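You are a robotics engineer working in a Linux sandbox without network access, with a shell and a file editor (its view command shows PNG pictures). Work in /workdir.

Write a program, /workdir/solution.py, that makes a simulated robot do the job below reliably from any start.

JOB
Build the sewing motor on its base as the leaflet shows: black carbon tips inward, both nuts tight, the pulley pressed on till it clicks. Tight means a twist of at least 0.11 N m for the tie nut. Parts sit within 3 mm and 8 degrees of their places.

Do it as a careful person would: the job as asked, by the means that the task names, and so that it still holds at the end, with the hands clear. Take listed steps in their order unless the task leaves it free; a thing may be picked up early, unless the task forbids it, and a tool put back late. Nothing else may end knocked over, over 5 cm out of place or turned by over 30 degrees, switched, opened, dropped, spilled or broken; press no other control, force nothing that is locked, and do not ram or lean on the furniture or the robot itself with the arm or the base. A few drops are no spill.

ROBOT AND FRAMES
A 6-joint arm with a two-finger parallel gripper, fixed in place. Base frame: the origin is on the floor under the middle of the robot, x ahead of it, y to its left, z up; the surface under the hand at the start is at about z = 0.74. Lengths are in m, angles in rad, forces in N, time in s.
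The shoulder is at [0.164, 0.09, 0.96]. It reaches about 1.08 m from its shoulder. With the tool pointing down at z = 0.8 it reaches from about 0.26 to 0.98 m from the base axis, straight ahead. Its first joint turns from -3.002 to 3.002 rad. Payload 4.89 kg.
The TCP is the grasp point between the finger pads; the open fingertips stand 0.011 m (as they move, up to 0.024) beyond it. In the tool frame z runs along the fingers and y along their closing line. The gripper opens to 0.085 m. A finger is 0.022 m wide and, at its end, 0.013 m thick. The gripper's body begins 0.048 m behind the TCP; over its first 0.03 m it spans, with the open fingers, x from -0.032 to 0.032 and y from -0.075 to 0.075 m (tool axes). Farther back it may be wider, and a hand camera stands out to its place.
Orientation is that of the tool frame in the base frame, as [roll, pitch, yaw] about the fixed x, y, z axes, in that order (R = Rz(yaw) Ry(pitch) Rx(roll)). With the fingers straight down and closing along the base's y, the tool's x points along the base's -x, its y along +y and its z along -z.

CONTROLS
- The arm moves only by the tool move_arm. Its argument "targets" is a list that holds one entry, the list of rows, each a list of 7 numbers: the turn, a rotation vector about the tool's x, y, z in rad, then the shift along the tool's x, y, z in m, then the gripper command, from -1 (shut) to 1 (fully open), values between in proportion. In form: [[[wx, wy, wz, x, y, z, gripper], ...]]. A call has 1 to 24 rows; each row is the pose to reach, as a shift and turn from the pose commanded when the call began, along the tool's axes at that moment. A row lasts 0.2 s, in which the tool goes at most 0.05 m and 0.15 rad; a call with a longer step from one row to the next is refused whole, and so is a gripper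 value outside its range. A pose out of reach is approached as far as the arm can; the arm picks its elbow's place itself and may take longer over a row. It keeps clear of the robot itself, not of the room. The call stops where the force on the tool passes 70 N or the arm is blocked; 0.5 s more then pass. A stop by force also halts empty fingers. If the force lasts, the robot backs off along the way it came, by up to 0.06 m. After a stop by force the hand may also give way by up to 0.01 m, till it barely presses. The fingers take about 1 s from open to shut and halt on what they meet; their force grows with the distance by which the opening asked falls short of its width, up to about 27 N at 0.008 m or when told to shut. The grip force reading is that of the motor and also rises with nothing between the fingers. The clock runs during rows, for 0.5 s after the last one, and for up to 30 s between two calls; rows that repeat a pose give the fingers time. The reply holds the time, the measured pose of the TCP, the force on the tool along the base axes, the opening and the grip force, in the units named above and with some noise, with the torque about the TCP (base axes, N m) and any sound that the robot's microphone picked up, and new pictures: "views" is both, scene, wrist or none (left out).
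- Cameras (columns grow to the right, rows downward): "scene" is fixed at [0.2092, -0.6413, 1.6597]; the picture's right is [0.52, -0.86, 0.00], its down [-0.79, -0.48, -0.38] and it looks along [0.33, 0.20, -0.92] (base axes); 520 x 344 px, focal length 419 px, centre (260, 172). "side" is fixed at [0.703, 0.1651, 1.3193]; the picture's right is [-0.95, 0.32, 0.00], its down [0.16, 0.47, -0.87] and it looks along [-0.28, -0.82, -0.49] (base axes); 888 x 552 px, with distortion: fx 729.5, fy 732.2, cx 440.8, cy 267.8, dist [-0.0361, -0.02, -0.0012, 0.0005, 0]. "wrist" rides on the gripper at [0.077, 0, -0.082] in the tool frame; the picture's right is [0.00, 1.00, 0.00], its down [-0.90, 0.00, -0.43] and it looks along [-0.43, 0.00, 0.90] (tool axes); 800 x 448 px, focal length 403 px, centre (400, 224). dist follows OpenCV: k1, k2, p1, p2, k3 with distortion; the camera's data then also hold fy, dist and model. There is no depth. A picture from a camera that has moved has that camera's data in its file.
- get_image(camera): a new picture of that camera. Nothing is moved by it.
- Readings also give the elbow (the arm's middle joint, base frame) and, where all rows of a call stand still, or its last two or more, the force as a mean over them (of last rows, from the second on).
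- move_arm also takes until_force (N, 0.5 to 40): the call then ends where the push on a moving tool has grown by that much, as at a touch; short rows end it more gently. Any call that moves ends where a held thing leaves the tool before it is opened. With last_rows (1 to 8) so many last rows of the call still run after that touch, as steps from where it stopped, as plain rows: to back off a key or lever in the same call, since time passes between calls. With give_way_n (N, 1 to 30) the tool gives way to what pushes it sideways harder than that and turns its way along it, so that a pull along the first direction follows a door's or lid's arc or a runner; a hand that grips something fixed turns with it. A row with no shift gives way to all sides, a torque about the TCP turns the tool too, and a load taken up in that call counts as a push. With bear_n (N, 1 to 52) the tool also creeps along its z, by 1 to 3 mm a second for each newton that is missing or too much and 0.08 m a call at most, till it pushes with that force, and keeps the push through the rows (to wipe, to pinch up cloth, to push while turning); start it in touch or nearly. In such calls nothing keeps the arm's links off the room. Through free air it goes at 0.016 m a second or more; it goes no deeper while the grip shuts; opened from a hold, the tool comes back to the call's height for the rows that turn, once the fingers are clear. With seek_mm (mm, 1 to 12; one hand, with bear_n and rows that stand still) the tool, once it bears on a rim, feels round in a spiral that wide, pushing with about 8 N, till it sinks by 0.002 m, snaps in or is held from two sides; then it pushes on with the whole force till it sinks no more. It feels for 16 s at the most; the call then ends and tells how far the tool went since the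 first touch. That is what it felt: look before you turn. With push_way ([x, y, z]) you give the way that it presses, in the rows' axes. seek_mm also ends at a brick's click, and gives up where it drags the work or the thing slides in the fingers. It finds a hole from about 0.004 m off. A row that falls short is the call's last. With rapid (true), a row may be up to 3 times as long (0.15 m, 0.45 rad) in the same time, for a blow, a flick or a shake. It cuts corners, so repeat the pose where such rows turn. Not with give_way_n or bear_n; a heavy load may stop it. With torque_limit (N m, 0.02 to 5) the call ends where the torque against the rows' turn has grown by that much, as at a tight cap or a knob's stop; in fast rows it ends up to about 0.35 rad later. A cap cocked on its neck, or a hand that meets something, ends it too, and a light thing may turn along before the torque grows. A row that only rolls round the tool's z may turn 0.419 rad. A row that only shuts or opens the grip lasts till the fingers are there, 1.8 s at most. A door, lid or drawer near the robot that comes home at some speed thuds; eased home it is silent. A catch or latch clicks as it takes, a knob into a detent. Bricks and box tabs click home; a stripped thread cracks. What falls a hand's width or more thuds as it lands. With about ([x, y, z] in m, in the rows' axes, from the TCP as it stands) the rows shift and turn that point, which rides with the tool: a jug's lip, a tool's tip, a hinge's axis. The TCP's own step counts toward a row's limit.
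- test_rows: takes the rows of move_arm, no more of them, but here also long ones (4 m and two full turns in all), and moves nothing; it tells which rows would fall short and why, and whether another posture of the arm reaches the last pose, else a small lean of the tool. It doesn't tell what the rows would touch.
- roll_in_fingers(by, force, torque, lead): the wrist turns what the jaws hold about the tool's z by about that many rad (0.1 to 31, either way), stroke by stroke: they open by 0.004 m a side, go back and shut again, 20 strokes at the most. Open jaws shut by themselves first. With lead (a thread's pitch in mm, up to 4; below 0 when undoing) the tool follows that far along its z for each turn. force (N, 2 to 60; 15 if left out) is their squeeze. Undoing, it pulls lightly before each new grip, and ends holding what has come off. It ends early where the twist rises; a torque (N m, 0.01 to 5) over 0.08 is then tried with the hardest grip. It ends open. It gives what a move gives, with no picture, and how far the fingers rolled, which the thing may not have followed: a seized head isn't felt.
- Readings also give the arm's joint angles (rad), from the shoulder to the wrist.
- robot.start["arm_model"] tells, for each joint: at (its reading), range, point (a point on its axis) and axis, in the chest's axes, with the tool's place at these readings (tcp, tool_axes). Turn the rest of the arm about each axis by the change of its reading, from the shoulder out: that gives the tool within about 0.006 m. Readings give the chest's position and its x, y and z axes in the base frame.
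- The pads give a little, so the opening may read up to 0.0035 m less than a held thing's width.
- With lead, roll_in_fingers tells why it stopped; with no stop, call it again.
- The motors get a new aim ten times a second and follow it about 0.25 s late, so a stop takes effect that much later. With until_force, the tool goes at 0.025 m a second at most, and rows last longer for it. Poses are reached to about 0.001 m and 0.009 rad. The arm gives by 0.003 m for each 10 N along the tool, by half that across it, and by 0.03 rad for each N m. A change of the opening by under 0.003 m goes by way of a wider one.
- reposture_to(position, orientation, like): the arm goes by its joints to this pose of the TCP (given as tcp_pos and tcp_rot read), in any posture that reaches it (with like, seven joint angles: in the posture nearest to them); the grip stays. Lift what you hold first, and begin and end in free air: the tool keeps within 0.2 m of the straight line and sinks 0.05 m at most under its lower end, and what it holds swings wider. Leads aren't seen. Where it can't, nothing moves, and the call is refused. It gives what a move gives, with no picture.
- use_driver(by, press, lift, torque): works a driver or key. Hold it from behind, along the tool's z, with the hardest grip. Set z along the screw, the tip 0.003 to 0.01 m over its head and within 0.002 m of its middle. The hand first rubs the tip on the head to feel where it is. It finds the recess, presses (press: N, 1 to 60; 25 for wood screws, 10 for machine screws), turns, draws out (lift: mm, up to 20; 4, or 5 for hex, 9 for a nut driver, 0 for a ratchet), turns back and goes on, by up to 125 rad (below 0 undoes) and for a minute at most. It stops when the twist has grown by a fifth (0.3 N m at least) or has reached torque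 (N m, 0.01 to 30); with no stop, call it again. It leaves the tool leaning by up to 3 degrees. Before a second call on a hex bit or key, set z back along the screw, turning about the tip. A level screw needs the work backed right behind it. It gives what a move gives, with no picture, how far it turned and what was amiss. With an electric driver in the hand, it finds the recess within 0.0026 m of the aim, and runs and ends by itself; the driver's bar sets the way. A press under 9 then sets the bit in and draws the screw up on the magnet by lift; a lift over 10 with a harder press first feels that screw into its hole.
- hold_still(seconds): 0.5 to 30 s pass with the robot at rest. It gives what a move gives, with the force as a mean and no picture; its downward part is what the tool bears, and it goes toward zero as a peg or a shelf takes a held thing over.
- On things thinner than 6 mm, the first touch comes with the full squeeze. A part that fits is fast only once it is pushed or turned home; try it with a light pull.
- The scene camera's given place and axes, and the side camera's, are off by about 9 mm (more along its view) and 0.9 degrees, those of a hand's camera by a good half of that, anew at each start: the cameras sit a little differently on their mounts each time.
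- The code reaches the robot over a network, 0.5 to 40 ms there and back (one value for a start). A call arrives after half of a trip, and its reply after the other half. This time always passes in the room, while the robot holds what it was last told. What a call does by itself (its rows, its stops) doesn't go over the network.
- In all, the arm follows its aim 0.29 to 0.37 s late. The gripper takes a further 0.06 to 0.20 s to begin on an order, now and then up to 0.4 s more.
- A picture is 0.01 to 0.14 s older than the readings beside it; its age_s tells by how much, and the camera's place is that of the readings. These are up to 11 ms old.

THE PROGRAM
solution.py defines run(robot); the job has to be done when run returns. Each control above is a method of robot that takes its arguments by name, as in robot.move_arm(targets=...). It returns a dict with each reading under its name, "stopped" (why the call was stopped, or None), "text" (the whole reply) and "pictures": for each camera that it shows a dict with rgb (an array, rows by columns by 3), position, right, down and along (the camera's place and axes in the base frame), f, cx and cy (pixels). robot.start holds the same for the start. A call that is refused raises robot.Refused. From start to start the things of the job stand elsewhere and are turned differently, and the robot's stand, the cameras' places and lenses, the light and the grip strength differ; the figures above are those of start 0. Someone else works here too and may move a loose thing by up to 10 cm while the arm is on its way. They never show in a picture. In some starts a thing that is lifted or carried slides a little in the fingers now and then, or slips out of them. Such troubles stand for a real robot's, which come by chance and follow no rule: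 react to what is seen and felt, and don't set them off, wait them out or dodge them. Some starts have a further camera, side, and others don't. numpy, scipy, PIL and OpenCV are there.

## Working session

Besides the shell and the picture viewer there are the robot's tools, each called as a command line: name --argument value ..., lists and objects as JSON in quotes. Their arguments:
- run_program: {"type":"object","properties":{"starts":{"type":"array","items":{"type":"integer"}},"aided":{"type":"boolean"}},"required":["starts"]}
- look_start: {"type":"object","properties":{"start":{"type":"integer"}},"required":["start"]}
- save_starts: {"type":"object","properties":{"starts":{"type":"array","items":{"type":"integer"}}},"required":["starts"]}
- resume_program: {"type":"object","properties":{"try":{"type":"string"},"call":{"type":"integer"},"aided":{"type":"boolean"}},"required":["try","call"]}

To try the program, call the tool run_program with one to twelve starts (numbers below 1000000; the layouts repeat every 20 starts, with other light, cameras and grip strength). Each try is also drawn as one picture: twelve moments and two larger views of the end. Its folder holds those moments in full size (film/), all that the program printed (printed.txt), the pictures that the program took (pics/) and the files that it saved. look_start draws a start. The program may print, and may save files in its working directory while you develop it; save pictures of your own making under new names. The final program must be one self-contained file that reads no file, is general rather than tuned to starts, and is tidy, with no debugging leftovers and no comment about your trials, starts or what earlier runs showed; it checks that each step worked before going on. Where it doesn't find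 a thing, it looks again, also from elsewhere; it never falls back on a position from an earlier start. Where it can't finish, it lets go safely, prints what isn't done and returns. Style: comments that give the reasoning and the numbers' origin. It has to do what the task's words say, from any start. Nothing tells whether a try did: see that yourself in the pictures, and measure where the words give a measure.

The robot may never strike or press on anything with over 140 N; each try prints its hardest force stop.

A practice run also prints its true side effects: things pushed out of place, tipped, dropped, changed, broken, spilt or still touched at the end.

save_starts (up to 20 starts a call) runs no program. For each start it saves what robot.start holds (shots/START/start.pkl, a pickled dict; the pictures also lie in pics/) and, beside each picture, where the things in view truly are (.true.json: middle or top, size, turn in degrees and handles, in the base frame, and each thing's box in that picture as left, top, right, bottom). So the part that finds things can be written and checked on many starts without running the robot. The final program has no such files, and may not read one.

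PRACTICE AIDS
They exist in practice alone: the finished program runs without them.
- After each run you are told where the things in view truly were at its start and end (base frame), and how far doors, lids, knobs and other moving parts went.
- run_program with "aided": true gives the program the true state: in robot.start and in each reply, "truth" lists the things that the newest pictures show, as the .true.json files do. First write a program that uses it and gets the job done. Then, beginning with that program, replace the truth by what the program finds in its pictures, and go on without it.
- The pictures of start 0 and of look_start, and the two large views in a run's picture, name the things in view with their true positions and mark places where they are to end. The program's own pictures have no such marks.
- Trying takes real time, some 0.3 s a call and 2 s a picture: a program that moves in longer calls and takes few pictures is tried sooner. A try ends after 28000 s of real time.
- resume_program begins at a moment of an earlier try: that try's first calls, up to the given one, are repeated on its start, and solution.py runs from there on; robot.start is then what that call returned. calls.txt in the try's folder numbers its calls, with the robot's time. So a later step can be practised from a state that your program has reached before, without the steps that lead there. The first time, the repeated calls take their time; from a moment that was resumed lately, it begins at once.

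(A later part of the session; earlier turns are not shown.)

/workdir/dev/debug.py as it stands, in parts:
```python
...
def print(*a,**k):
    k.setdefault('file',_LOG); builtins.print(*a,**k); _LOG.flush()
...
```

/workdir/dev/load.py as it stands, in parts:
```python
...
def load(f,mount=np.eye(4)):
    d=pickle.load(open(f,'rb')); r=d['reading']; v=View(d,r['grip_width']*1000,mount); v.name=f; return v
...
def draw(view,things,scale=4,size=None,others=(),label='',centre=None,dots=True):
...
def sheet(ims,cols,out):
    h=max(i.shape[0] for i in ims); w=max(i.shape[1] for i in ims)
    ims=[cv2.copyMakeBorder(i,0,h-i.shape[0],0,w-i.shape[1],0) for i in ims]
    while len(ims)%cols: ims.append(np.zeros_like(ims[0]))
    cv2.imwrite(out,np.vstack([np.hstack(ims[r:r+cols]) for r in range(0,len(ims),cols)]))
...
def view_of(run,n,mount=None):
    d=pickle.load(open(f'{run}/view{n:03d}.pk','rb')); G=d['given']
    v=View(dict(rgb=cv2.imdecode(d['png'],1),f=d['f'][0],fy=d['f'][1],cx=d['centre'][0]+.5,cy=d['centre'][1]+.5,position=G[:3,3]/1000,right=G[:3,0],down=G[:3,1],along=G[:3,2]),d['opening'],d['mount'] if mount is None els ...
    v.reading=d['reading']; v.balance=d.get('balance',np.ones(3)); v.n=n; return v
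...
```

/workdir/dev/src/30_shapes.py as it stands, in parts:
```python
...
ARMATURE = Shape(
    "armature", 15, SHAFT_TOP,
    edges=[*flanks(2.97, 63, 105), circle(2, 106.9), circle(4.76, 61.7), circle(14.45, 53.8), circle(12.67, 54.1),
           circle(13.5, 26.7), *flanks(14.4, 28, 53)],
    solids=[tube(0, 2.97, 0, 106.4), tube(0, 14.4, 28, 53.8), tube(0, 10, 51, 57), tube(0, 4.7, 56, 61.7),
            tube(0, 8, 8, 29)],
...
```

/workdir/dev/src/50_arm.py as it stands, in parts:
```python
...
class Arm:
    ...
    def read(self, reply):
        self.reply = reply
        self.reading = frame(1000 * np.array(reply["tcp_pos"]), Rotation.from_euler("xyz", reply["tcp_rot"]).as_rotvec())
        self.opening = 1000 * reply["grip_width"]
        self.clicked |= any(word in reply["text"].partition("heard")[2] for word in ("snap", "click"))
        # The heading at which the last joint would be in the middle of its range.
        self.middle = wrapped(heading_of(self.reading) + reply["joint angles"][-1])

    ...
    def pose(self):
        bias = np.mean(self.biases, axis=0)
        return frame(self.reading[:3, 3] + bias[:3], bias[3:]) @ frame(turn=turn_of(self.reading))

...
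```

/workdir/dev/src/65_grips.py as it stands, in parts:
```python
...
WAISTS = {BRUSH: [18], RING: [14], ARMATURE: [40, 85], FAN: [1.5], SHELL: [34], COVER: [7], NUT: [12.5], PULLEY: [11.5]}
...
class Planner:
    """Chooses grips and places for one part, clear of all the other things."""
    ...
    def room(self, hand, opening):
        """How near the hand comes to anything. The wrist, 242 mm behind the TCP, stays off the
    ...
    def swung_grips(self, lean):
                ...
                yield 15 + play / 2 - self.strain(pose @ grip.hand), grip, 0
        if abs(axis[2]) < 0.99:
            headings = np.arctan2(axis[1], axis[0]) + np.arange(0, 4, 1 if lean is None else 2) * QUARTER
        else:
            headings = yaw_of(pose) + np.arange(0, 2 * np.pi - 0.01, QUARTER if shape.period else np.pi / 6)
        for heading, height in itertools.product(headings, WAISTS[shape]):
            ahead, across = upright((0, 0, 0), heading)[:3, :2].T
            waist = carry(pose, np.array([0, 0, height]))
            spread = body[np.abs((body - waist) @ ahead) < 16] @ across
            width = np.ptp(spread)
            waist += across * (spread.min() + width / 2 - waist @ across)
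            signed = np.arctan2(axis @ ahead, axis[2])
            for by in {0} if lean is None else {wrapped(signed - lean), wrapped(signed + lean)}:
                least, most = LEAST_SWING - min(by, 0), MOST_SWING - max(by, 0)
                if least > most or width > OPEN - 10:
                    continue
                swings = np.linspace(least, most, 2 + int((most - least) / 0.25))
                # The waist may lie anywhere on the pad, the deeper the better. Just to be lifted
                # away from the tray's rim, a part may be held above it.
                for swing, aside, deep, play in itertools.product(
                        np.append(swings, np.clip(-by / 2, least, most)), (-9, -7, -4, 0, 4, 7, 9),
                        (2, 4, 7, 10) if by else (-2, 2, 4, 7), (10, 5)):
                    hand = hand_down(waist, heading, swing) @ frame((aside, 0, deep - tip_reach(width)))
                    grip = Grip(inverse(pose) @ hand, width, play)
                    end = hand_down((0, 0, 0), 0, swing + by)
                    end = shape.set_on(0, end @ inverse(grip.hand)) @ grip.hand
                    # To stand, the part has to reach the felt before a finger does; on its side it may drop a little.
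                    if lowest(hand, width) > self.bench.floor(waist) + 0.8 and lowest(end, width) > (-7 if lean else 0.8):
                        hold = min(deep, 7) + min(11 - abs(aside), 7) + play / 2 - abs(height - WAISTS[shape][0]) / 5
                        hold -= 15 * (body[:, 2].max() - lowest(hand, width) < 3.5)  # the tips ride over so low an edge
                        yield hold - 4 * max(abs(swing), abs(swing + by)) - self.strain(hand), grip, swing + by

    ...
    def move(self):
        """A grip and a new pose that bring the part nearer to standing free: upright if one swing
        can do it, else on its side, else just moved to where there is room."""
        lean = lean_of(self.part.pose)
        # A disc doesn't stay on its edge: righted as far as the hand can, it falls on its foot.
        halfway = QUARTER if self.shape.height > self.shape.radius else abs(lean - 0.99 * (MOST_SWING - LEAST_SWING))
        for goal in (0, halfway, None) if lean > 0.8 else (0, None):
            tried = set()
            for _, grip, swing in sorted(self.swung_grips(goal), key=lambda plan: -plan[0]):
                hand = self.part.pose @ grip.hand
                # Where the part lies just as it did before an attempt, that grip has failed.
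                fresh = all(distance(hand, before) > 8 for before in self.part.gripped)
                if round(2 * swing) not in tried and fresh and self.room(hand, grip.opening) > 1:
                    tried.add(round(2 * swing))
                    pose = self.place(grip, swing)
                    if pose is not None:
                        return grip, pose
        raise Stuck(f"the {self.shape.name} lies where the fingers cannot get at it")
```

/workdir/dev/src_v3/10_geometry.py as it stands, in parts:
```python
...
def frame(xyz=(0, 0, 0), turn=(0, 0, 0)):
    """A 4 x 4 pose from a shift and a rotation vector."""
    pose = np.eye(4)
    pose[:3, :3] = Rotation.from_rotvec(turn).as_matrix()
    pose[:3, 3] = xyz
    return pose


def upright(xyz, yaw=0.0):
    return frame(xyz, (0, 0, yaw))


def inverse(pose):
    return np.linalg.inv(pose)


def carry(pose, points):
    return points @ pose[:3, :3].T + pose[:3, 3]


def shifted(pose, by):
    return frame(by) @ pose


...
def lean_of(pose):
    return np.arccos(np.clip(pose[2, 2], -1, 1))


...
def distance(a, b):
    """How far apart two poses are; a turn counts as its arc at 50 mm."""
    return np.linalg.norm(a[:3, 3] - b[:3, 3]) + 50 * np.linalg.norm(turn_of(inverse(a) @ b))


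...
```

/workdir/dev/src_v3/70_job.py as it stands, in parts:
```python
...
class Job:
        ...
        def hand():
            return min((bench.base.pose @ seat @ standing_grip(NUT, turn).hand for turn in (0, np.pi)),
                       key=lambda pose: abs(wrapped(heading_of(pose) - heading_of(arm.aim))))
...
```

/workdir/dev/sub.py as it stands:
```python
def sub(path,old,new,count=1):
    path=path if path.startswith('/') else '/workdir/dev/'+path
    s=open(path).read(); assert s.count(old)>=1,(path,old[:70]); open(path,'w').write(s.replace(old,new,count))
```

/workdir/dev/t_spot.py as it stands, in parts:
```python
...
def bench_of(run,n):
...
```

```bash
cd /workdir; grep -n "armature\|!!" runs/026_start152/log.txt | cut -c1-190 | head -70; cat dev/look.py; cat dev/load.py
```

```text
14:214 take == armature at [ 482.34 -644.99  745.17] w 6.2 F 42.0 view 30
15:216 !! go Mishap: stopped in row 5: the held thing left the tool; the commanded pose is now the measured one | view 30 hand [ 483.3  -644.4   988.52] w 0.3
17:217 !! carry_to Mishap: the armature has left the fingers | view 30 hand [ 483.3  -644.4   988.32] w 0.3
18:229 spot armature r150 views 31-33 merit 0.55 mid [ 480.93 -648.27  798.86] lean 6
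19:269 spot armature r16 views 34-36 merit 0.56 mid [ 480.57 -648.43  798.97] lean 6
20:269 find armature [ 482.66 -643.25  745.76] lean 6 view 36
21:269 move armature lean 6 -> 2 swing 3 w 29.5 to [ 6.26 70.18 58.95]
23:311 !! take Mishap: the fingers met something | view 38 hand [ 480.44 -651.91  804.43] w 39.4
25:322 spot armature r150 views 39-41 merit 0.54 mid [ 480.77 -648.48  798.95] lean 6
26:362 spot armature r16 views 42-44 merit 0.57 mid [ 480.75 -648.32  798.87] lean 6
27:362 find armature [ 482.76 -643.06  745.67] lean 6 view 44
28:362 move armature lean 6 -> 6 swing 1 w 30.8 to [ 7.76 67.57 58.74]
30:404 !! take Mishap: the fingers met something | view 46 hand [ 484.85 -650.11  804.44] w 41.7
32:415 spot armature r150 views 47-49 merit 0.57 mid [ 480.87 -648.33  798.76] lean 6
33:455 spot armature r16 views 50-52 merit 0.57 mid [ 480.63 -648.52  798.61] lean 6
34:455 find armature [ 482.65 -643.2   745.42] lean 6 view 52
35:455 move armature lean 6 -> 3 swing 3 w 29.9 to [ 6.35 70.01 58.94]
37:498 !! take Mishap: the fingers met something | view 54 hand [ 479.85 -643.99  804.63] w 40.0
39:509 spot armature r150 views 55-57 merit 0.58 mid [ 480.83 -648.24  799.08] lean 6
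40:549 spot armature r16 views 58-60 merit 0.56 mid [ 480.84 -648.42  798.82] lean 6
41:549 find armature [ 482.67 -643.11  745.62] lean 6 view 60
42:549 move armature lean 6 -> 6 swing 0 w 31.0 to [ 7.93 67.28 58.7 ]
44:587 !! take Mishap: the fingers met something | view 62 hand [ 485.04 -648.89  804.34] w 41.3
46:598 spot armature r150 views 63-65 merit 0.57 mid [ 480.83 -648.47  799.16] lean 6
47:638 spot armature r16 views 66-68 merit 0.57 mid [ 480.92 -648.42  798.9 ] lean 6
48:638 find armature [ 482.78 -642.99  745.71] lean 6 view 68
49:638 move armature lean 6 -> 6 swing 1 w 31.1 to [ 7.78 67.54 58.74]
51:676 !! take Mishap: the fingers met something | view 70 hand [ 479.14 -643.89  804.44] w 41.2
53:688 spot armature r150 views 71-73 merit 0.58 mid [ 480.85 -648.37  798.79] lean 6
54:728 spot armature r16 views 74-76 merit 0.57 mid [ 480.84 -648.48  798.93] lean 6
55:728 find armature [ 482.65 -643.06  745.74] lean 6 view 76
56:728 move armature lean 6 -> 2 swing 3 w 29.3 to [ 5.85 70.88 58.98]
58:770 !! take Mishap: the fingers met something | view 78 hand [ 479.94 -652.39  804.44] w 38.9
60:781 spot armature r150 views 79-81 merit 0.58 mid [ 480.86 -648.55  799.03] lean 6
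61:822 spot armature r16 views 82-84 merit 0.55 mid [ 480.87 -648.43  798.8 ] lean 6
62:822 find armature [ 482.72 -642.97  745.61] lean 6 view 84
63:822 move armature lean 6 -> 2 swing 3 w 29.5 to [ 5.89 70.81 58.98]
65:862 !! take Mishap: the fingers met something | view 86 hand [ 481.64 -644.2   804.84] w 39.8
67:873 spot armature r150 views 87-89 merit 0.57 mid [ 480.87 -648.7   798.69] lean 6
68:913 spot armature r16 views 90-92 merit 0.58 mid [ 480.97 -648.56  798.76] lean 6
69:913 find armature [ 482.73 -643.05  745.57] lean 6 view 92
70:913 move armature lean 6 -> 1 swing 3 w 28.9 to [ 4.75 72.79 58.99]
72:953 !! take Mishap: the fingers met something | view 94 hand [ 479.93 -651.9   804.14] w 39.0
74:963 spot armature r150 views 95-97 merit 0.57 mid [ 480.99 -648.57  799.09] lean 6
75:1003 spot armature r16 views 98-100 merit 0.57 mid [ 481.09 -648.64  798.79] lean 6
76:1003 find armature [ 482.77 -643.1   745.61] lean 6 view 100
77:1003 move armature lean 6 -> 5 swing 2 w 31.0 to [ 7.58 67.89 58.77]
79:1045 !! take Mishap: the fingers met something | view 102 hand [ 484.73 -651.1   804.35] w 40.6
81:1057 spot armature r150 views 103-105 merit 0.59 mid [ 480.83 -648.59  798.79] lean 6
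82:1097 spot armature r16 views 106-108 merit 0.57 mid [ 480.89 -648.53  798.82] lean 6
83:1097 find armature [ 482.67 -643.18  745.62] lean 6 view 108
84:1097 move armature lean 6 -> 6 swing 1 w 31.0 to [ 7.85 67.41 58.72]
86:1137 !! take Mishap: the fingers met something | view 110 hand [ 484.72 -648.    804.65] w 41.1
88:1148 spot armature r150 views 111-113 merit 0.58 mid [ 480.97 -648.67  798.55] lean 6
89:1188 spot armature r16 views 114-116 merit 0.58 mid [ 480.91 -648.64  798.82] lean 6
90:1188 find armature [ 482.7  -643.15  745.63] lean 6 view 116
91:1188 move armature lean 6 -> 6 swing 0 w 31.3 to [ 7.98 67.19 58.69]
93:1225 !! take Mishap: the fingers met something | view 118 hand [ 485.23 -649.1   804.25] w 41.2
95:1236 spot armature r150 views 119-121 merit 0.56 mid [ 481.18 -648.61  798.77] lean 6
96:1276 spot armature r16 views 122-124 merit 0.59 mid [ 481.09 -648.64  798.85] lean 6
97:1276 find armature [ 482.75 -643.1   745.67] lean 6 view 124
98:1276 move armature lean 6 -> 1 swing 3 w 29.0 to [ 5.36 71.72 59.  ]
99:1320 take == armature at [ 482.75 -643.1   745.67] w 28.2 F 42.7 view 126
105:1350 spot armature r150 views 127-129 merit 0.61 mid [ 482.27 -644.9   798.67] lean 0
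106:1381 spot armature r16 views 130-132 merit 0.64 mid [ 482.34 -644.76  798.67] lean 0
107:1381 find armature [ 482.34 -644.76  745.17] lean 0 view 132
108:1399 take == armature at [ 482.44 -644.79  745.17] w 5.7 F 41.4 view 134
109:1400 !! go Mishap: stopped in row 5: the held thing left the tool; the commanded pose is now the measured one | view 134 hand [ 484.23 -644.4   989.25] w 0.1
111:1401 !! carry_to Mishap: the armature has left the fingers | view 134 hand [ 484.13 -644.4   989.15] w 0.1
112:1414 spot armature r150 views 135-137 merit 0.64 mid [ 482.1  -644.82  798.67] lean 0
exec(open('dev/load.py').read())
# usage: look.py size overlay(0/1) run:noteIndexOrViewNo ...   shows the 3 views round each spot note whose middle view is n
size,ov=int(sys.argv[1]),int(sys.argv[2]); ims=[]
for a in sys.argv[3:]:
    run,ns=a.split(':'); run='runs/'+run; N=pickle.load(open(run+'/notes.pk','rb'))
    for n in map(int,ns.split(',')):
        _,th,label,_=[x for x in N if x[0]==n][-1]; s,p=NAMED[th[0][0]],th[0][1]
        for k in (n-1,n,n+1):
            v=view_of(run,k); im=draw(v,[(s,p)],size=size,label=f'{run[5:]} {k} {label}') if ov else draw(v,[(s,p)],size=size,label=f'{k}',dots=False); ims.append(im)
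sheet(ims,6 if size<260 else 3,'v/a.png')
import glob,pickle,sys,time,json,os
for f in sorted(glob.glob('/workdir/dev/src/[1-4]*.py')): exec(compile(open(f).read(),f,'exec'))
np.set_printoptions(precision=2,suppress=True,linewidth=170)
def handof(r):
    return frame(1000*np.array(r['tcp_pos']),Rotation.from_euler('xyz',r['tcp_rot']).as_rotvec())
def load(f,mount=np.eye(4)):
    d=pickle.load(open(f,'rb')); r=d['reading']; v=View(d,r['grip_width']*1000,mount); v.name=f; return v
def mount_of(run):
    return np.load(run+'/mount.npy')
def draw(view,things,scale=4,size=None,others=(),label='',centre=None,dots=True):
    P=np.concatenate([view.project(carry(p,s.points)) for s,p in things]); lo=P.min(0)-10; hi=P.max(0)+10
    c=(lo+hi)/2 if centre is None else view.project(centre); half=max(hi-lo)/2; 
    if size: scale=size/2/half
    n=int(2*half*scale)
    A=np.array([[-scale,0,n/2+scale*c[0]],[0,-scale,n/2+scale*c[1]]])
    im=cv2.warpAffine(view.rgb[:,:,::-1],A,(n,n),flags=cv2.INTER_CUBIC); im=(255*(im/255.)**0.7).astype(np.uint8)
    for s,p in things*dots:
        pts,_=s.outline(p,view.eye); W=carry(p,pts); ok=seen(view,W,[*things,*others])
        for q in view.project(W[ok])@A[:,:2].T+A[:,2]: cv2.circle(im,(int(q[0]*16),int(q[1]*16)),14,(0,255,0),-1,cv2.LINE_AA,4)
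    cv2.putText(im,label,(2,14),0,0.5,(0,255,255),1)
    return im
def sheet(ims,cols,out):
    h=max(i.shape[0] for i in ims); w=max(i.shape[1] for i in ims)
    ims=[cv2.copyMakeBorder(i,0,h-i.shape[0],0,w-i.shape[1],0) for i in ims]
    while len(ims)%cols: ims.append(np.zeros_like(ims[0]))
    cv2.imwrite(out,np.vstack([np.hstack(ims[r:r+cols]) for r in range(0,len(ims),cols)]))
SH={'tray':(TRAY,'motor parts tray'),'base':(BASE,'motor base'),'brush':(BRUSH,'carbon brush'),'ring':(RING,'field ring'),'arm':(ARMATURE,'armature'),'fan':(FAN,'motor fan'),'shell':(SHELL,'motor shell'),'cover':(COVER,'end cover'),'nut':(NUT,'tie nut'),'pulley':(PULLEY,'belt pulley')}
def truth_pose(T,key):
    t=T[SH[key][1]]; p=upright([t['centre'][0]*1000,t['centre'][1]*1000,739.8+(0 if key in('base','tray') else FELT)],np.radians(t['yaw']))
    return p

NAMED={s.name:s for s,_ in SH.values()}|{HOLDER.name:HOLDER}
def view_of(run,n,mount=None):
    d=pickle.load(open(f'{run}/view{n:03d}.pk','rb')); G=d['given']
    v=View(dict(rgb=cv2.imdecode(d['png'],1),f=d['f'][0],fy=d['f'][1],cx=d['centre'][0]+.5,cy=d['centre'][1]+.5,position=G[:3,3]/1000,right=G[:3,0],down=G[:3,1],along=G[:3,2]),d['opening'],d['mount'] if mount is None else mount)
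    v.reading=d['reading']; v.balance=d.get('balance',np.ones(3)); v.n=n; return v
def rec_of(run,n): return pickle.load(open(f'{run}/view{n:03d}.pk','rb'))
def truths(d,name):
    T=d['truth']; T=T['things'] if isinstance(T,dict) and 'things' in T else T
    if isinstance(T,dict): T=sum([v['things'] if isinstance(v,dict) else v for v in T.values()],[])
    return [t for t in T or [] if t['name']==name]
```

```bash
cd /workdir; cat dev/src/05_header.py dev/src/10_geometry.py; sed -n 1,218p dev/src/30_shapes.py
```

```text
"""Builds the sewing motor: brushes, field ring, armature, fan, shell, cover, nuts and pulley.

The hand camera is first calibrated over the tray's felt, and each thing is found by fitting a
model of its edges to the pictures. In the leaflet's order, each part is then taken, brought over
its seat by eye, lowered by feel, and measured again once it is let go. A part that has been moved
or has fallen is searched for and, if need be, stood up again.

Lengths are in mm and angles in rad, unless stated otherwise.
"""

import itertools
import re
from contextlib import suppress
from copy import copy

import cv2
import numpy as np
from scipy.optimize import least_squares
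from scipy.spatial import cKDTree
from scipy.spatial.transform import Rotation

BENCH_Z = 740.0  # the bench top, as the task gives it
FELT = 5.5       # the tray's felt lies this far above the bench
QUARTER = np.pi / 2


# ---------------------------------------------------------------- frames

def frame(xyz=(0, 0, 0), turn=(0, 0, 0)):
    """A 4 x 4 pose from a shift and a rotation vector."""
    pose = np.eye(4)
    pose[:3, :3] = Rotation.from_rotvec(turn).as_matrix()
    pose[:3, 3] = xyz
    return pose


def upright(xyz, yaw=0.0):
    return frame(xyz, (0, 0, yaw))


def inverse(pose):
    return np.linalg.inv(pose)


def carry(pose, points):
    return points @ pose[:3, :3].T + pose[:3, 3]


def shifted(pose, by):
    return frame(by) @ pose


def turn_of(pose):
    return Rotation.from_matrix(pose[:3, :3]).as_rotvec()


def yaw_of(pose):
    return np.arctan2(pose[1, 0], pose[0, 0])


def lean_of(pose):
    return np.arccos(np.clip(pose[2, 2], -1, 1))


def wrapped(angle, period=2 * np.pi):
    return (angle + period / 2) % period - period / 2


def gap(a, b):
    """The level distance between two poses."""
    return np.linalg.norm(a[:2, 3] - b[:2, 3])


def distance(a, b):
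    """How far apart two poses are; a turn counts as its arc at 50 mm."""
    return np.linalg.norm(a[:3, 3] - b[:3, 3]) + 50 * np.linalg.norm(turn_of(inverse(a) @ b))


def between(a, b, share):
    step = inverse(a) @ b
    return a @ frame(share * step[:3, 3], share * turn_of(step))


def hand_down(xyz, heading, swing=0.0):
    """Fingers down with the camera looking along the heading; swing tips the fingers that way."""
    return upright(xyz, heading) @ frame(turn=(0, np.pi - swing, 0))


def heading_of(hand):
    return np.arctan2(-hand[0, 1], hand[1, 1])


def tip_reach(opening):
    """How far the fingertips stand beyond the TCP. They swing on 57 mm links, from the
    task's 11 mm when open to its 24 mm when shut."""
    return 24.25 - 57.15 + np.sqrt(57.15 ** 2 - (opening / 2 - 5.9) ** 2)


# ---------------------------------------------------------------- the shapes of the things
#
# Each shape has its origin in the middle of its foot. The sizes were measured in calibrated
# close-up pictures. Edges are what a fit looks for, solids tell which of them are hidden, and
# paints are spots of a telling colour.

def circle(radius, z, x=0.0, span=(0, 360)):
    count = max(6, int(radius * np.radians(span[1] - span[0]) / (0.8 + radius / 25)))
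    angles = np.radians(span[0] + (np.arange(count) + 0.5) * (span[1] - span[0]) / count)
    cos, sin = np.cos(angles), np.sin(angles)
    points = np.column_stack([x + radius * cos, radius * sin, np.full(count, z)])
    return points, np.column_stack([-sin, cos, 0 * sin]), np.zeros(count)


def line(start, end):
    start, way = np.array(start, float), np.subtract(end, start)
    length = np.linalg.norm(way)
    count = max(3, int(length / (0.8 + length / 50)))
    points = start + way * ((np.arange(count) + 1) / (count + 1))[:, None]
    return points, np.tile(way / length, (count, 1)), np.zeros(count)


def flanks(radius, z0, z1, x=0.0, slope=0.0):
    """The outline of an upright cylinder, or of a cone that widens by the slope. It is kept as
    points on the axis, each with the radius there, as its place depends on the eye."""
    points, tangents, _ = line((x, 0, z0), (x, 0, z1))
    return [(points, tangents + (slope, 0, 0), side * (radius + slope * (points[:, 2] - z0))) for side in (1, -1)]


def rectangle(x0, x1, y0, y1, z):
    corners = [(x0, y0, z), (x1, y0, z), (x1, y1, z), (x0, y1, z)]
    return [line(corners[k - 1], corners[k]) for k in range(4)]


def posts(x0, x1, y0, y1, z0, z1):
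    return [line((x, y, z0), (x, y, z1)) for x in (x0, x1) for y in (y0, y1)]


def tube(inner, outer, z0, z1, x=0.0, slope=0.0, wedge=None):
    """A solid of revolution, or with wedge only its two sectors that far round the x axis."""
    def inside(p):
        radius = np.hypot(p[..., 0] - x, p[..., 1])
        hit = (radius < outer + slope * (p[..., 2] - z0) - 0.25) & (p[..., 2] > z0 + 0.25) & (p[..., 2] < z1 - 0.25)
        hit &= radius > (inner + 0.25 if inner else -1)
        return hit if wedge is None else hit & (np.abs(p[..., 1]) < np.sin(np.radians(wedge)) * radius)
    return inside


def block(x0, x1, y0, y1, z0, z1):
    low, high = np.array([x0, y0, z0]) + 0.25, np.array([x1, y1, z1]) - 0.25
    return lambda p: np.all((p > low) & (p < high), axis=-1)


class Shape:
    def __init__(self, name, radius, height, edges, solids, paints, period=None):
        self.name, self.radius, self.height = name, radius, height
        self.points, self.tangents, self.bulge = (np.concatenate(column) for column in zip(*edges))
        self.solids, self.paints = solids, paints
        self.period = period  # the turn after which it looks the same; None for a round thing
        # Points all through it, to keep the hand clear of it and to set it on a floor.
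        grid = np.mgrid[-radius:radius:3, -radius:radius:3, 1:height:3].reshape(3, -1).T
        walls = [point + bulge * circle(10, 0)[0][::4] / 10 for point, bulge in zip(self.points, self.bulge) if bulge > 0]
        self.body = np.vstack([self.points[self.bulge == 0], *walls, grid[self.contains(grid)]])

    def middle(self, pose):
        return carry(pose, np.array([0, 0, self.height / 2]))

    def contains(self, points):
        return np.any([solid(points) for solid in self.solids], axis=0)

    def set_on(self, floor, pose):
        """The pose raised or lowered till the shape touches the floor."""
        return shifted(pose, (0, 0, floor - carry(pose, np.vstack([self.body, (0, 0, 0), (0, 0, self.height)]))[:, 2].min()))

    def outline(self, pose, eye):
        """Edge points and their directions in the shape's own frame, as seen from the eye."""
        points, tangents, flank = self.points.copy(), self.tangents.copy(), self.bulge != 0
        sight = carry(inverse(pose), eye) - points[flank]
        bulge, slope, far = self.bulge[flank], tangents[flank, 0], np.hypot(*sight.T[:2]) + 1e-9
        # The line of sight grazes a flank at this angle round the axis.
        angle = np.arctan2(sight[:, 1], sight[:, 0]) + np.sign(bulge) * np.arccos(
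            np.clip((np.abs(bulge) + slope * sight[:, 2]) / far, -1, 1))
        outward = np.column_stack([np.cos(angle), np.sin(angle)])
        points[flank, :2] += np.abs(bulge)[:, None] * outward
        tangents[flank, :2] = slope[:, None] * outward
        return points, tangents

    def hides(self, pose, points, eye):
        """Whether the line of sight to each point runs through this shape."""
        points, eye = carry(inverse(pose), points), carry(inverse(pose), eye)
        way = (eye - points) / np.linalg.norm(eye - points, axis=1, keepdims=True)
        # Only the lines that pass near the shape are followed step by step.
        miss = np.linalg.norm(np.cross(points - (0, 0, self.height / 2), way), axis=1)
        hidden = (miss < np.hypot(self.radius, self.height / 2) + 1) & ((points[:, 2] < self.height) | (way[:, 2] < 0))
        if hidden.any():
            path = points[hidden, None] + way[hidden, None] * np.r_[0.8:6:0.8, 6:130:2][:, None]
            hit = (np.hypot(path[..., 0], path[..., 1]) < self.radius + 1) & (path[..., 2] < self.height + 1)
            hit[hit.copy()] = self.contains(path[hit])
            hidden[hidden.copy()] = hit.any(axis=1)
        return hidden


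def joined(parts):
    """Several (shape, pose) pairs as one shape, with the first one's name and size."""
    def moved(pose, points, tangents, bulge):
        return carry(pose, points), tangents @ pose[:3, :3].T, bulge

    first = parts[0][0]
    return Shape(first.name, first.radius, first.height,
                 edges=[moved(pose, shape.points, shape.tangents, shape.bulge) for shape, pose in parts],
                 solids=[lambda p, shape=shape, back=inverse(pose): shape.contains(carry(back, p)) for shape, pose in parts],
                 paints=[(colour, moved(pose, *spots)) for shape, pose in parts for colour, spots in shape.paints],
                 period=first.period)


ROD_X, ROD_TOP = 38.0, 116.0   # the tie rods stand on the base's x axis
SIDES = (1, -1)

TRAY = Shape(
    "parts tray", 190, 10,
    edges=[*rectangle(-140, 140, -125, 125, 10), *rectangle(-134, 134, -119, 119, 10)],
    solids=[*(block(*sorted((s * 134, s * 140)), -125, 125, 0, 10) for s in SIDES),
            *(block(-140, 140, *sorted((s * 119, s * 125)), 0, 10) for s in SIDES)],
    paints=[("wood", side) for side in rectangle(-137, 137, -122, 122, 10.1)],
    period=np.pi)

BASE = Shape(
    "motor base", 76, ROD_TOP,
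    edges=[*rectangle(-62, 62, -44, 44, 13.9), circle(8, 26.4), circle(3.7, 23.4),
           circle(27.9, 15.5), circle(27.9, 28.9),
           *(edge for s in SIDES for edge in (
               *rectangle(-8.35, 8.35, s * 28.65, s * 39.2, 22.2),
               *rectangle(4.5, 7.5, s * 8.1, s * 21.8, 28.15), *rectangle(-7.5, -4.5, s * 8.1, s * 21.8, 28.15),
               *flanks(2.35, 26, 113, s * ROD_X)))],
    solids=[block(-62, 62, -44, 44, 2, 13.9), tube(0, 27.9, 13, 20), tube(22.5, 27.9, 19, 28.9),
            tube(22.5, 25, 27, 32.6), tube(16.5, 25, 19, 48, wedge=33), tube(22.5, 25, 47, 53, wedge=33),
            tube(3.8, 8, 19, 26.4), block(-44.5, -27, -7, 7, 13, 23), block(27, 44.5, -7, 7, 13, 23),
            *(block(x, x + 3, y, y + 13.7, 19, 28.15) for x in (-7.5, 4.5) for y in (-21.8, 8.1)),
            *(tube(0, 2.35, 22, ROD_TOP, s * ROD_X) for s in SIDES)],
    paints=[("brass", circle(6.5, 26.5)), ("black", circle(24, 32.7)),
            *(("grey", circle(48, 14, span=(at - 12, at + 12))) for at in (35, 145, 215, 325))],
    period=np.pi)

BRUSH = Shape(   # the carbon tip faces -y; the red holder has a foot under it
    "carbon brush", 9, 25,
    edges=[*rectangle(-3.77, 3.77, -3.15, 5.95, 24.55), *rectangle(-3.8, 3.8, -6.5, 5.9, 0.5),
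           *posts(-3.6, 3.6, -3.15, 5.95, 0, 25), *posts(-3.6, 3.6, -6.3, -6.3, 0, 6)[::2],
           *rectangle(-2.37, 2.37, -1.5, 4.6, 25.2), *rectangle(-2.8, 2.8, -6.4, -3.4, 21.6)[:3],
           *posts(-2.8, 2.8, -6.4, -6.4, 6.5, 21.6)[::2]],
    solids=[block(-3.6, 3.6, -3.15, 5.9, 0, 24.55), block(-3.6, 3.6, -6.3, 0, 0, 6), block(-2.8, 2.8, -6.4, 0, 5, 21.6)],
    paints=[("brass", line((0, 0, 25.3), (0, 3, 25.3))), ("red", line((-3.9, 1.5, 3), (-3.9, 1.5, 22))),
            ("red", line((3.9, 1.5, 3), (3.9, 1.5, 22))), ("red", line((0, 6.1, 3), (0, 6.1, 22))),
            ("black", line((0, -6.5, 8), (0, -6.5, 20))), ("black", line((-1.5, -5, 21.7), (1.5, -5, 21.7)))],
    period=2 * np.pi)

RING = Shape(   # the two coils lie on the x axis
    "field ring", 22, 30,
    edges=[circle(21.75, 27.5), circle(15.85, 27.2), circle(22, 1), circle(15.85, 0.1), *flanks(21.9, 1, 27)],
    solids=[tube(15.85, 21.8, 0, 27.4)],
    paints=[("copper", circle(19, 29.5, span=(-60, 60))), ("copper", circle(19, 29.5, span=(120, 240))),
            ("grey", circle(19, 28.1, span=(80, 100))), ("grey", circle(19, 28.1, span=(260, 280))),
            ("grey", circle(22.1, 14)), ("grey", circle(18.5, -0.1))],
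    period=np.pi)

SHAFT_TOP = 107.0
ARMATURE = Shape(
    "armature", 15, SHAFT_TOP,
    edges=[*flanks(2.97, 63, 105), circle(2, 106.9), circle(4.76, 61.7), circle(14.45, 53.8), circle(12.67, 54.1),
           circle(13.5, 26.7), *flanks(14.4, 28, 53)],
    solids=[tube(0, 2.97, 0, 106.4), tube(0, 14.4, 28, 53.8), tube(0, 10, 51, 57), tube(0, 4.7, 56, 61.7),
            tube(0, 8, 8, 29)],
    paints=[("copper", circle(9, 58)), ("grey", circle(14.6, 40))])

HOLDER = Shape(   # the wooden cup in which the armature stands on the tray
    "armature holder", 16, 23, edges=[circle(16, 22.5), circle(9, 22.5)], solids=[tube(9, 16, 0, 22.5)], paints=[])

FAN = Shape(
    "motor fan", 20, 13,
    edges=[circle(6.87, 12.5), circle(3.2, 12.9), circle(19.85, 1.6), *flanks(6.9, 2, 12.5)],
    solids=[tube(3.2, 6.87, 0, 12.6), tube(3.2, 19.85, 0, 1.6)],
    paints=[("steel", circle(5.2, 13.1)), ("steel", circle(15, 1.7)), ("steel", circle(15, -0.1))])

SHELL = Shape(   # only the label's pale stripe tells its foot from its top
    "motor shell", 28, 68,
    edges=[circle(27.85, 67.6), circle(25.5, 66.9), circle(28, 0.55), circle(25.55, 0.9), *flanks(28.1, 1, 67)],
    solids=[tube(25.55, 27.9, 0, 67.2)],
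    paints=[("blue", circle(26.9, 68.1)), ("blue", circle(28.1, 56)), ("blue", circle(25.4, 50)),
            ("blue", circle(28.1, 6)), ("pale", circle(28.1, 16.3))])

COVER = Shape(   # the two ears lie on the x axis
    "end cover", 46, 21,
    edges=[circle(5.48, 21.05), circle(3.2, 21.15),
           *(edge for s, at in ((1, 0), (-1, 180)) for edge in (
               circle(27.9, 9.55, span=(at + 15, at + 165)), circle(27.9, 4.35, span=(at + 15, at + 165)),
               circle(7.4, 9.45, s * ROD_X, (at - 130, at + 130)), circle(7.4, 4.25, s * ROD_X, (at - 130, at + 130)),
               circle(3.05, 9.85, s * ROD_X)))],
    solids=[tube(3.2, 27.9, 4.3, 9.6), tube(3.2, 9, 9, 21), tube(3.2, 25, 0, 5),
            *(tube(3.05, 7.4, 4.3, 9.5, s * ROD_X) for s in SIDES)],
    paints=[("brass", circle(4.4, 21.2)), ("black", circle(25, 10.1)),
            *(("black", circle(5.3, 10.1, s * ROD_X)) for s in SIDES)],
    period=np.pi)

NUT = Shape(
    "tie nut", 9.2, 17,
    edges=[circle(9.05, 16.3), circle(2.7, 17), circle(9.2, 8.9), circle(7.5, 0.15), circle(2.7, 0),
           *flanks(9.2, 9, 16.3), *flanks(6, 2, 9)],
    solids=[tube(2.7, 9.1, 8.9, 16.5), tube(2.7, 6, 0, 9), tube(2.7, 7.5, 0, 2)],
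    paints=[("brass", circle(6, 17.1)), ("brass", circle(9.3, 12)), ("brass", circle(5, -0.1))])

PULLEY = Shape(   # a thin flange with the bore, the belt's groove, and a thick, closed top
    "belt pulley", 11, 16,
    edges=[circle(10.05, 15.9), circle(11, 9.9), circle(11, 2), circle(11.05, 0.1), circle(3, 0),
           *flanks(11, 9.9, 15), *flanks(11, 2, 5, slope=-4 / 3), *flanks(7, 7, 10, slope=4 / 3)],
    solids=[tube(0, 11, 9.9, 15), tube(0, 10.05, 14, 15.9), tube(0, 7, 0, 10), tube(0, 11, 0, 2),
            tube(0, 11, 1.5, 5, slope=-8 / 7), tube(0, 7, 7, 10.5, slope=8 / 7)],
    paints=[("steel", circle(7, 16.1)), ("steel", circle(11.1, 12.5)), ("steel", circle(7, -0.1))])
```

```bash
cd /workdir; sed -n 14,24p runs/026_start152/log.txt | cut -c1-200;  sed -n 95,125p runs/026_start152/log.txt | cut -c1-200; python3 - <<'E'
exec(open('dev/load.py').read())
run='runs/026_start152'
N=pickle.load(open(run+'/notes.pk','rb'))
p=[x for x in N if x[0]==35][-1][1][0][1]
ims=[]
for k in (35,38,46,126):
    v=view_of(run,k); ims.append(draw(v,[(ARMATURE,p)],size=440,label=str(k)))
sheet(ims,2,'v/a.png')
E
```

```text
214 take == armature at [ 482.34 -644.99  745.17] w 6.2 F 42.0 view 30
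216 !! go Mishap: stopped in row 5: the held thing left the tool; the commanded pose is now the measured one | view 30 hand [ 483.3  -644.4   988.52] w 0.3
Starting the step afresh: stopped in row 5: the held thing left the tool; the commanded pose is now the measured one.
217 !! carry_to Mishap: the armature has left the fingers | view 30 hand [ 483.3  -644.4   988.32] w 0.3
229 spot armature r150 views 31-33 merit 0.55 mid [ 480.93 -648.27  798.86] lean 6
269 spot armature r16 views 34-36 merit 0.56 mid [ 480.57 -648.43  798.97] lean 6
269 find armature [ 482.66 -643.25  745.76] lean 6 view 36
269 move armature lean 6 -> 2 swing 3 w 29.5 to [ 6.26 70.18 58.95]
311 feel [ 480.44 -651.91  804.43]  
311 !! take Mishap: the fingers met something | view 38 hand [ 480.44 -651.91  804.43] w 39.4
Starting the step afresh: the fingers met something.
1236 spot armature r150 views 119-121 merit 0.56 mid [ 481.18 -648.61  798.77] lean 6
1276 spot armature r16 views 122-124 merit 0.59 mid [ 481.09 -648.64  798.85] lean 6
1276 find armature [ 482.75 -643.1   745.67] lean 6 view 124
1276 move armature lean 6 -> 1 swing 3 w 29.0 to [ 5.36 71.72 59.  ]
1320 take == armature at [ 482.75 -643.1   745.67] w 28.2 F 42.7 view 126
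1327 feel [-197.33 -180.41   17.52] lean 0.3 yaw -40.5  
1330 feel [-197.03 -181.69   18.92] lean 0.3 yaw -40.4  
1333 feel [-197.39 -181.52   18.92] lean 0.3 yaw -40.4  
1336 seek [-197.08 -181.21    5.74] lean 0.5 yaw -40.5 stopped in row 4: it sank and bears agai
1337 feel [-197.03 -181.25    5.74] lean 0.5 yaw -40.5  
1350 spot armature r150 views 127-129 merit 0.61 mid [ 482.27 -644.9   798.67] lean 0
1381 spot armature r16 views 130-132 merit 0.64 mid [ 482.34 -644.76  798.67] lean 0
1381 find armature [ 482.34 -644.76  745.17] lean 0 view 132
1399 take == armature at [ 482.44 -644.79  745.17] w 5.7 F 41.4 view 134
1400 !! go Mishap: stopped in row 5: the held thing left the tool; the commanded pose is now the measured one | view 134 hand [ 484.23 -644.4   989.25] w 0.1
Starting the step afresh: stopped in row 5: the held thing left the tool; the commanded pose is now the measured one.
1401 !! carry_to Mishap: the armature has left the fingers | view 134 hand [ 484.13 -644.4   989.15] w 0.1
1414 spot armature r150 views 135-137 merit 0.64 mid [ 482.1  -644.82  798.67] lean 0
1435 spot armature r16 views 138-140 merit 0.63 mid [ 482.13 -644.85  798.67] lean 0
1435 find armature [ 482.13 -644.85  745.17] lean 0 view 140
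1450 take == armature at [ 482.   -645.03  745.17] w 5.3 F 41.4 view 142
1471 feel [-0.54 -0.39 20.4 ] lean 0.3 yaw 0.0  
1479 inspect armature True 0.70 [-0.23 -0.25 20.44] lean 0.1 yaw -0.1 view 146
1500 take == motor fan at [ 485.89 -521.58  745.17] w 14.0 F 43.2 view 150
1514 feel [ 0.09  0.04 82.5 ] lean 0.1 yaw 0.0  
1522 inspect motor fan True 0.83 [-0.    0.14 82.47] lean 0.5 yaw -0.2 view 153
1536 take == motor shell at [ 421.76 -704.67  745.17] w 55.9 F 42.0 view 155
1557 feel [ 0.25  0.82 29.3 ] lean 0.1 yaw -0.0  
1565 inspect motor shell True 0.80 [ 0.01  0.76 29.81] lean 0.1 yaw -0.1 view 158
1579 take == end cover at [ 421.91 -591.55  745.17] w 17.3 F 43.0 view 160
1590 feel [-0.55 -0.19 93.6 ] lean 0.1 yaw 180.0  
```

View /workdir/v/a.png

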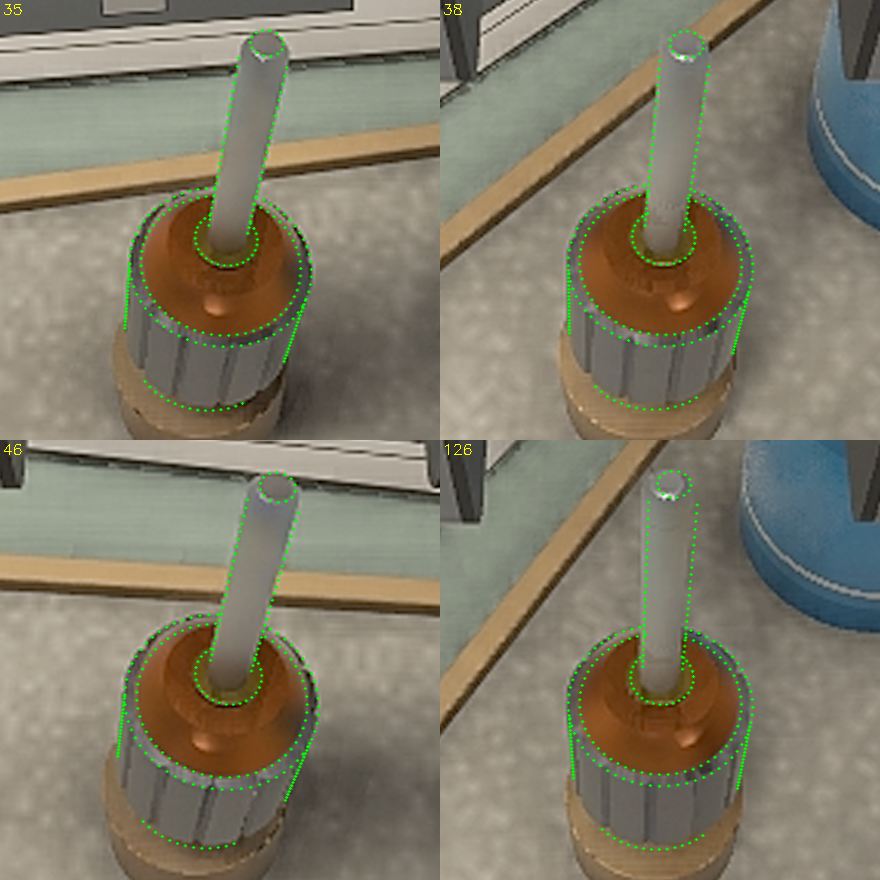

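```bash
cd /workdir; cp -r dev/src dev/src_v4; cat > /tmp/p.py <<'E'
exec(open('/workdir/dev/sub.py').read())
sub('src/65_grips.py', """                fresh = all(distance(hand, before) > 8 for before in self.part.gripped)
                if round(2 * swing) not in tried and fresh and self.room(hand, grip.opening) > 1:
""", """                fresh = all(distance(hand, before) > 8 for before in self.part.gripped)
                # The part has to end short of the gripper's body, 48 mm behind the TCP.
                fits = carry(inverse(grip.hand), self.shape.body)[:, 2].min() > -45
                if round(2 * swing) not in tried and fresh and fits and self.room(hand, grip.opening) > 1:
""")
E
python3 /tmp/p.py; cat dev/t_plan.py | head -50; cat dev/t_spot.py | head -30; cat dev/build.sh
```

```text
__name__='x'
exec(open('dev/t_spot.py').read())
import collections
rng=np.random.default_rng(int(sys.argv[1])); N=int(sys.argv[2]); order=[BRUSH,RING,ARMATURE,FAN,SHELL,COVER,NUT,PULLEY]
for shape in order:
  if len(sys.argv)>3 and shape.name.split()[-1] not in sys.argv[3:]: continue
  for lean,roll in RESTS[shape]:
    res=[]; t=time.time()
    for i in range(N):
        b=bench_of(rng.choice(['runs/016_start3','runs/016_start5','runs/016_start7']),11)
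        b.loose=[p for p in b.loose if order.index(p.shape)>=order.index(shape)]
        part=rng.choice([p for p in b.loose if p.shape is shape]); o=part.pose[:3,3].copy(); pts=np.vstack([carry(p,s.body) for s,p in b.things(but=part)]); tree=cKDTree(pts)
        for _ in range(200):
            rest=upright((0,0,0),rng.uniform(0,7))@frame(turn=(0,np.radians(lean),0))@upright((0,0,0),np.radians(roll))
            mid=o+np.r_[rng.normal(0,45 if shape is ARMATURE else 22,2),0]; pose=shape.set_on(b.floor(mid),shifted(rest,mid-shape.middle(rest)))
            if tree.query(carry(pose,shape.body))[0].min()>1.8: break
        part.pose=pose; k=0; start=carry(inverse(b.tray.pose),mid)[:2].round()
        try:
            while k<5 and Planner(b,part).upright_grip() is None:
                g,part.pose=Planner(b,part).move(); k+=1
                if shape.height<shape.radius and lean_of(part.pose)<1.45: part.pose=upright((*part.middle[:2],b.level+FELT))
        except Stuck: k=f'X{k}{start}'
        res.append(k)
    print(shape.name,lean,roll,*res,f'{(time.time()-t)/N:.1f}s',flush=True)
exec(open('dev/load.py').read())
for f in sorted(glob.glob('/workdir/dev/src/[5-7]*.py')): exec(compile(open(f).read(),f,'exec'))
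class FakeArm:
    middle=-0.9; strain=Arm.strain
def bench_of(run,n):
    d=rec_of(run,n); b=Bench(FakeArm()); th=[(NAMED[a],p) for a,p in d['things']]
    b.base=Thing(*next(t for t in th if t[0] is BASE)); b.level=b.base.pose[2,3]
    tray=[p for s,p in th if s is TRAY]
    if not tray:
        T=truths(rec_of(run,5),'motor parts tray')[0]; p=upright((*(1000*np.array(T['centre'][:2])),b.level),np.radians(T['yaw'])); tray=[p@upright((0,0,0),np.pi*(p[:2,1]@p[:2,3]<0))]
    b.tray=Thing(TRAY,tray[0]); b.holder=next((Thing(*t) for t in th if t[0] is HOLDER),None)
    b.loose=[Thing(*t) for t in th if t[0] not in (BASE,TRAY,HOLDER)]
    return b
if __name__=='__main__':
  for run,ns,shape,z in (('runs/013_start5',(77,78,79),NUT,750),('runs/013_start12',(30,31),RING,800)):
    b=bench_of(run,ns[0]); V=[view_of(run,n) for n in ns]; mid=V[0].on_level(V[0].centre[None],750,V[0].pose)[0]
    part=Thing(shape,upright(mid))
    if shape is RING: part=next(t for t in b.loose if t.shape is RING); mid=part.middle
    t=time.time(); m,p=b.spot(part,mid,150,V); print(m,shape.middle(p),np.degrees(lean_of(p)),time.time()-t); part.pose=p
    t=time.time(); g,q=Planner(b,part).move(); print(np.degrees(lean_of(q)),180-np.degrees(lean_of(p@g.hand)),g.width,carry(inverse(b.tray.pose),shape.middle(q)),time.time()-t)
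    sheet([draw(v,[(shape,p)],size=300) for v in V],3,f'v/{shape.name[:3]}.png')
#!/bin/bash
cd /workdir && cat dev/src/[0-9]*.py dev/debug.py "$@" > solution.py && python -m pyflakes solution.py 2>/dev/null; python -c "import ast;ast.parse(open('/workdir/solution.py').read())" && wc -l solution.py
```

```bash
cd /workdir; cat > dev/t_lean.py <<'E'
__name__='x'
exec(open('dev/t_spot.py').read())
run='runs/026_start152'
N=pickle.load(open(run+'/notes.pk','rb'))
p=[x for x in N if x[0]==35][-1][1][0][1]
b=bench_of(run,38); part=next(t for t in b.loose if t.shape is ARMATURE)
for lean in (None,5,9,12,20,30):
  for az in (0,1.3,3,4.5):
    part.pose=p if lean is None else shifted(upright((0,0,0),az)@frame(turn=(0,np.radians(lean),0))@frame((0,0,-20)),b.holder.pose[:3,3]+(0,0,21))
    try:
        g,q=Planner(b,part).move(); print(lean,az,'w',round(g.width,1),'hand',g.hand[:3,3],'swing',round(180-np.degrees(lean_of(part.pose@g.hand))),'end lean',round(np.degrees(lean_of(q)),1))
    except Stuck as e: print(lean,az,e)
    if lean is None: break
E
python3 dev/t_lean.py; python3 dev/t_plan.py 1 12 armature shell
```

```text
None 0 w 30.5 hand [ 3.27 -3.12 56.35] swing 25 end lean 4.8
5 0 w 30.3 hand [-2.98  3.31 56.39] swing 26 end lean 4.3
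5 1.3 w 30.5 hand [ 0.92  3.66 56.54] swing 29 end lean 4.3
5 3 w 30.3 hand [ 1.01 -3.61 56.56] swing 29 end lean 4.3
5 4.5 w 30.5 hand [-3.07 -3.25 56.36] swing 26 end lean 4.3
9 0 w 28.9 hand [-4.68  0.   56.43] swing 20 end lean 0.0
9 1.3 w 28.9 hand [ 5.69  0.   56.11] swing 42 end lean 0.0
9 3 w 28.9 hand [-9.65  0.   57.53] swing 8 end lean 0.0
9 4.5 w 28.9 hand [-4.68  0.   56.43] swing 20 end lean 0.0
12 0 w 28.9 hand [-4.22  0.   56.55] swing 16 end lean 0.0
12 1.3 w 28.9 hand [-11.03   0.    53.05] swing 15 end lean 0.0
12 3 w 28.9 hand [-8.58  0.   60.23] swing 0 end lean 0.0
12 4.5 w 28.9 hand [-4.22 -0.   56.55] swing 16 end lean 0.0
20 0 w 28.9 hand [-4.6   0.   56.45] swing 9 end lean 0.0
20 1.3 w 28.9 hand [-11.62   0.    52.52] swing 9 end lean 0.0
20 3 w 28.9 hand [-11.62   0.    52.52] swing 9 end lean 0.0
20 4.5 w 28.9 hand [-4.6   0.   56.45] swing 9 end lean 0.0
30 0 w 28.9 hand [-4.44  0.   56.5 ] swing 1 end lean 0.0
30 1.3 w 28.9 hand [-11.37   0.    52.75] swing 2 end lean 0.0
30 3 w 28.9 hand [-14.02   0.    49.76] swing 12 end lean 0.0
30 4.5 w 28.9 hand [-4.44 -0.   56.5 ] swing 1 end lean 0.0
armature 90 0 1 2 2 1 2 1 2 2 X0[ -5. 168.] 2 1 2 2.4s
motor shell 90 0 2 1 2 1 2 2 1 2 2 2 1 2 3.1s
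```

```bash
cd /workdir; cat > /tmp/p.py <<'E'
exec(open('/workdir/dev/sub.py').read())
sub('src/65_grips.py', """            signed = np.arctan2(axis @ ahead, axis[2])
""", """            signed = np.arctan2(axis @ ahead, axis[2])
            lever = abs((height - WAISTS[shape][0]) * np.sin(signed))  # with which its weight twists it in the fingers
""")
sub('src/65_grips.py', """play / 2 - abs(height - WAISTS[shape][0]) / 5
""", """play / 2 - lever / 5
""")
E
python3 /tmp/p.py; python3 dev/t_lean.py; dev/build.sh
```

```text
None 0 w 31.0 hand [ -3.91  -6.06 100.92] swing 0 end lean 6.0
5 0 w 30.6 hand [ -5.08  -4.   101.09] swing 0 end lean 5.0
5 1.3 w 30.6 hand [ -5.08  -4.   101.09] swing 0 end lean 5.0
5 3 w 30.6 hand [ -5.08   4.   101.09] swing 0 end lean 5.0
5 4.5 w 30.6 hand [ -5.08   4.   101.09] swing 0 end lean 5.0
9 0 w 28.9 hand [  2.68   0.   101.87] swing 5 end lean 0.0
9 1.3 w 28.9 hand [ -5.29   0.   101.24] swing 5 end lean 0.0
9 3 w 28.9 hand [ -5.29   0.   101.24] swing 5 end lean 0.0
9 4.5 w 28.9 hand [  2.68   0.   101.87] swing 5 end lean 0.0
12 0 w 28.9 hand [-4.22  0.   56.55] swing 16 end lean 0.0
12 1.3 w 28.9 hand [-11.03   0.    53.05] swing 15 end lean 0.0
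12 3 w 28.9 hand [ -5.71  -0.   101.1 ] swing 6 end lean 0.0
12 4.5 w 28.9 hand [-4.22 -0.   56.55] swing 16 end lean 0.0
20 0 w 28.9 hand [-4.6   0.   56.45] swing 9 end lean 0.0
20 1.3 w 28.9 hand [-11.62   0.    52.52] swing 9 end lean 0.0
20 3 w 28.9 hand [-11.62   0.    52.52] swing 9 end lean 0.0
20 4.5 w 28.9 hand [-4.6   0.   56.45] swing 9 end lean 0.0
30 0 w 28.9 hand [-4.44  0.   56.5 ] swing 1 end lean 0.0
30 1.3 w 28.9 hand [-11.37   0.    52.75] swing 2 end lean 0.0
30 3 w 28.9 hand [-14.02   0.    49.76] swing 12 end lean 0.0
30 4.5 w 28.9 hand [-4.44 -0.   56.5 ] swing 1 end lean 0.0
1717 solution.py
```

```bash
cd /workdir; cat > /tmp/p.py <<'E'
exec(open('/workdir/dev/sub.py').read())
sub('src/65_grips.py', """            spread = body[np.abs((body - waist) @ ahead) < 16] @ across
""", """            spread = body[(np.abs((body - waist) @ ahead) < 16) & (body[:, 2] > waist[2] - 16)] @ across
""")
E
python3 /tmp/p.py; python3 dev/t_lean.py | head -13; python3 dev/t_plan.py 2 6; dev/build.sh
```

```text
None 0 w 9.4 hand [ -3.91  -1.62 102.18] swing 0 end lean 6.0
5 0 w 8.8 hand [ -1.36  -4.   102.18] swing 0 end lean 5.0
5 1.3 w 8.8 hand [ -1.36  -4.   102.18] swing 0 end lean 5.0
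5 3 w 8.8 hand [ -1.36   4.   102.18] swing 0 end lean 5.0
5 4.5 w 8.8 hand [ -1.36   4.   102.18] swing 0 end lean 5.0
9 0 w 5.9 hand [  2.64   0.02 102.43] swing 5 end lean 0.0
9 1.3 w 5.9 hand [ -5.34   0.02 101.81] swing 5 end lean 0.0
9 3 w 5.9 hand [ -5.34   0.02 101.81] swing 5 end lean 0.0
9 4.5 w 5.9 hand [  2.64   0.02 102.43] swing 5 end lean 0.0
12 0 w 28.9 hand [-4.22  0.   56.55] swing 16 end lean 0.0
12 1.3 w 28.9 hand [-11.03   0.    53.05] swing 15 end lean 0.0
12 3 w 5.9 hand [ -5.77   0.02 101.66] swing 6 end lean 0.0
12 4.5 w 28.9 hand [-4.22 -0.   56.55] swing 16 end lean 0.0
carbon brush 90 0 2 2 1 2 1 1 3.2s
carbon brush 90 90 2 2 1 2 1 2 3.1s
carbon brush 90 180 1 2 1 2 2 1 3.2s
carbon brush 90 270 1 1 2 1 1 1 2.9s
carbon brush 180 0 2 3 2 2 2 2 5.2s
field ring 90 0 2 2 2 1 2 2 3.2s
field ring 180 0 2 2 2 2 2 2 3.8s
armature 90 0 2 1 1 2 1 1 1.2s
motor fan 140 0 1 1 1 2 1 1 2.5s
motor fan 180 0 2 2 2 2 2 2 6.5s
motor shell 90 0 2 2 1 1 2 2 4.4s
end cover 155 90 5 5 5 5 5 5 16.5s
end cover 180 0 2 2 2 2 2 2 6.2s
tie nut 90 0 1 1 1 1 2 1 4.5s
tie nut 180 0 2 2 2 2 2 2 9.3s
belt pulley 90 0 1 1 2 2 1 1 4.9s
Still running in the background as job /tmp/bash_jobs.1000/fdd2185e7736 (pid 5304).
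```

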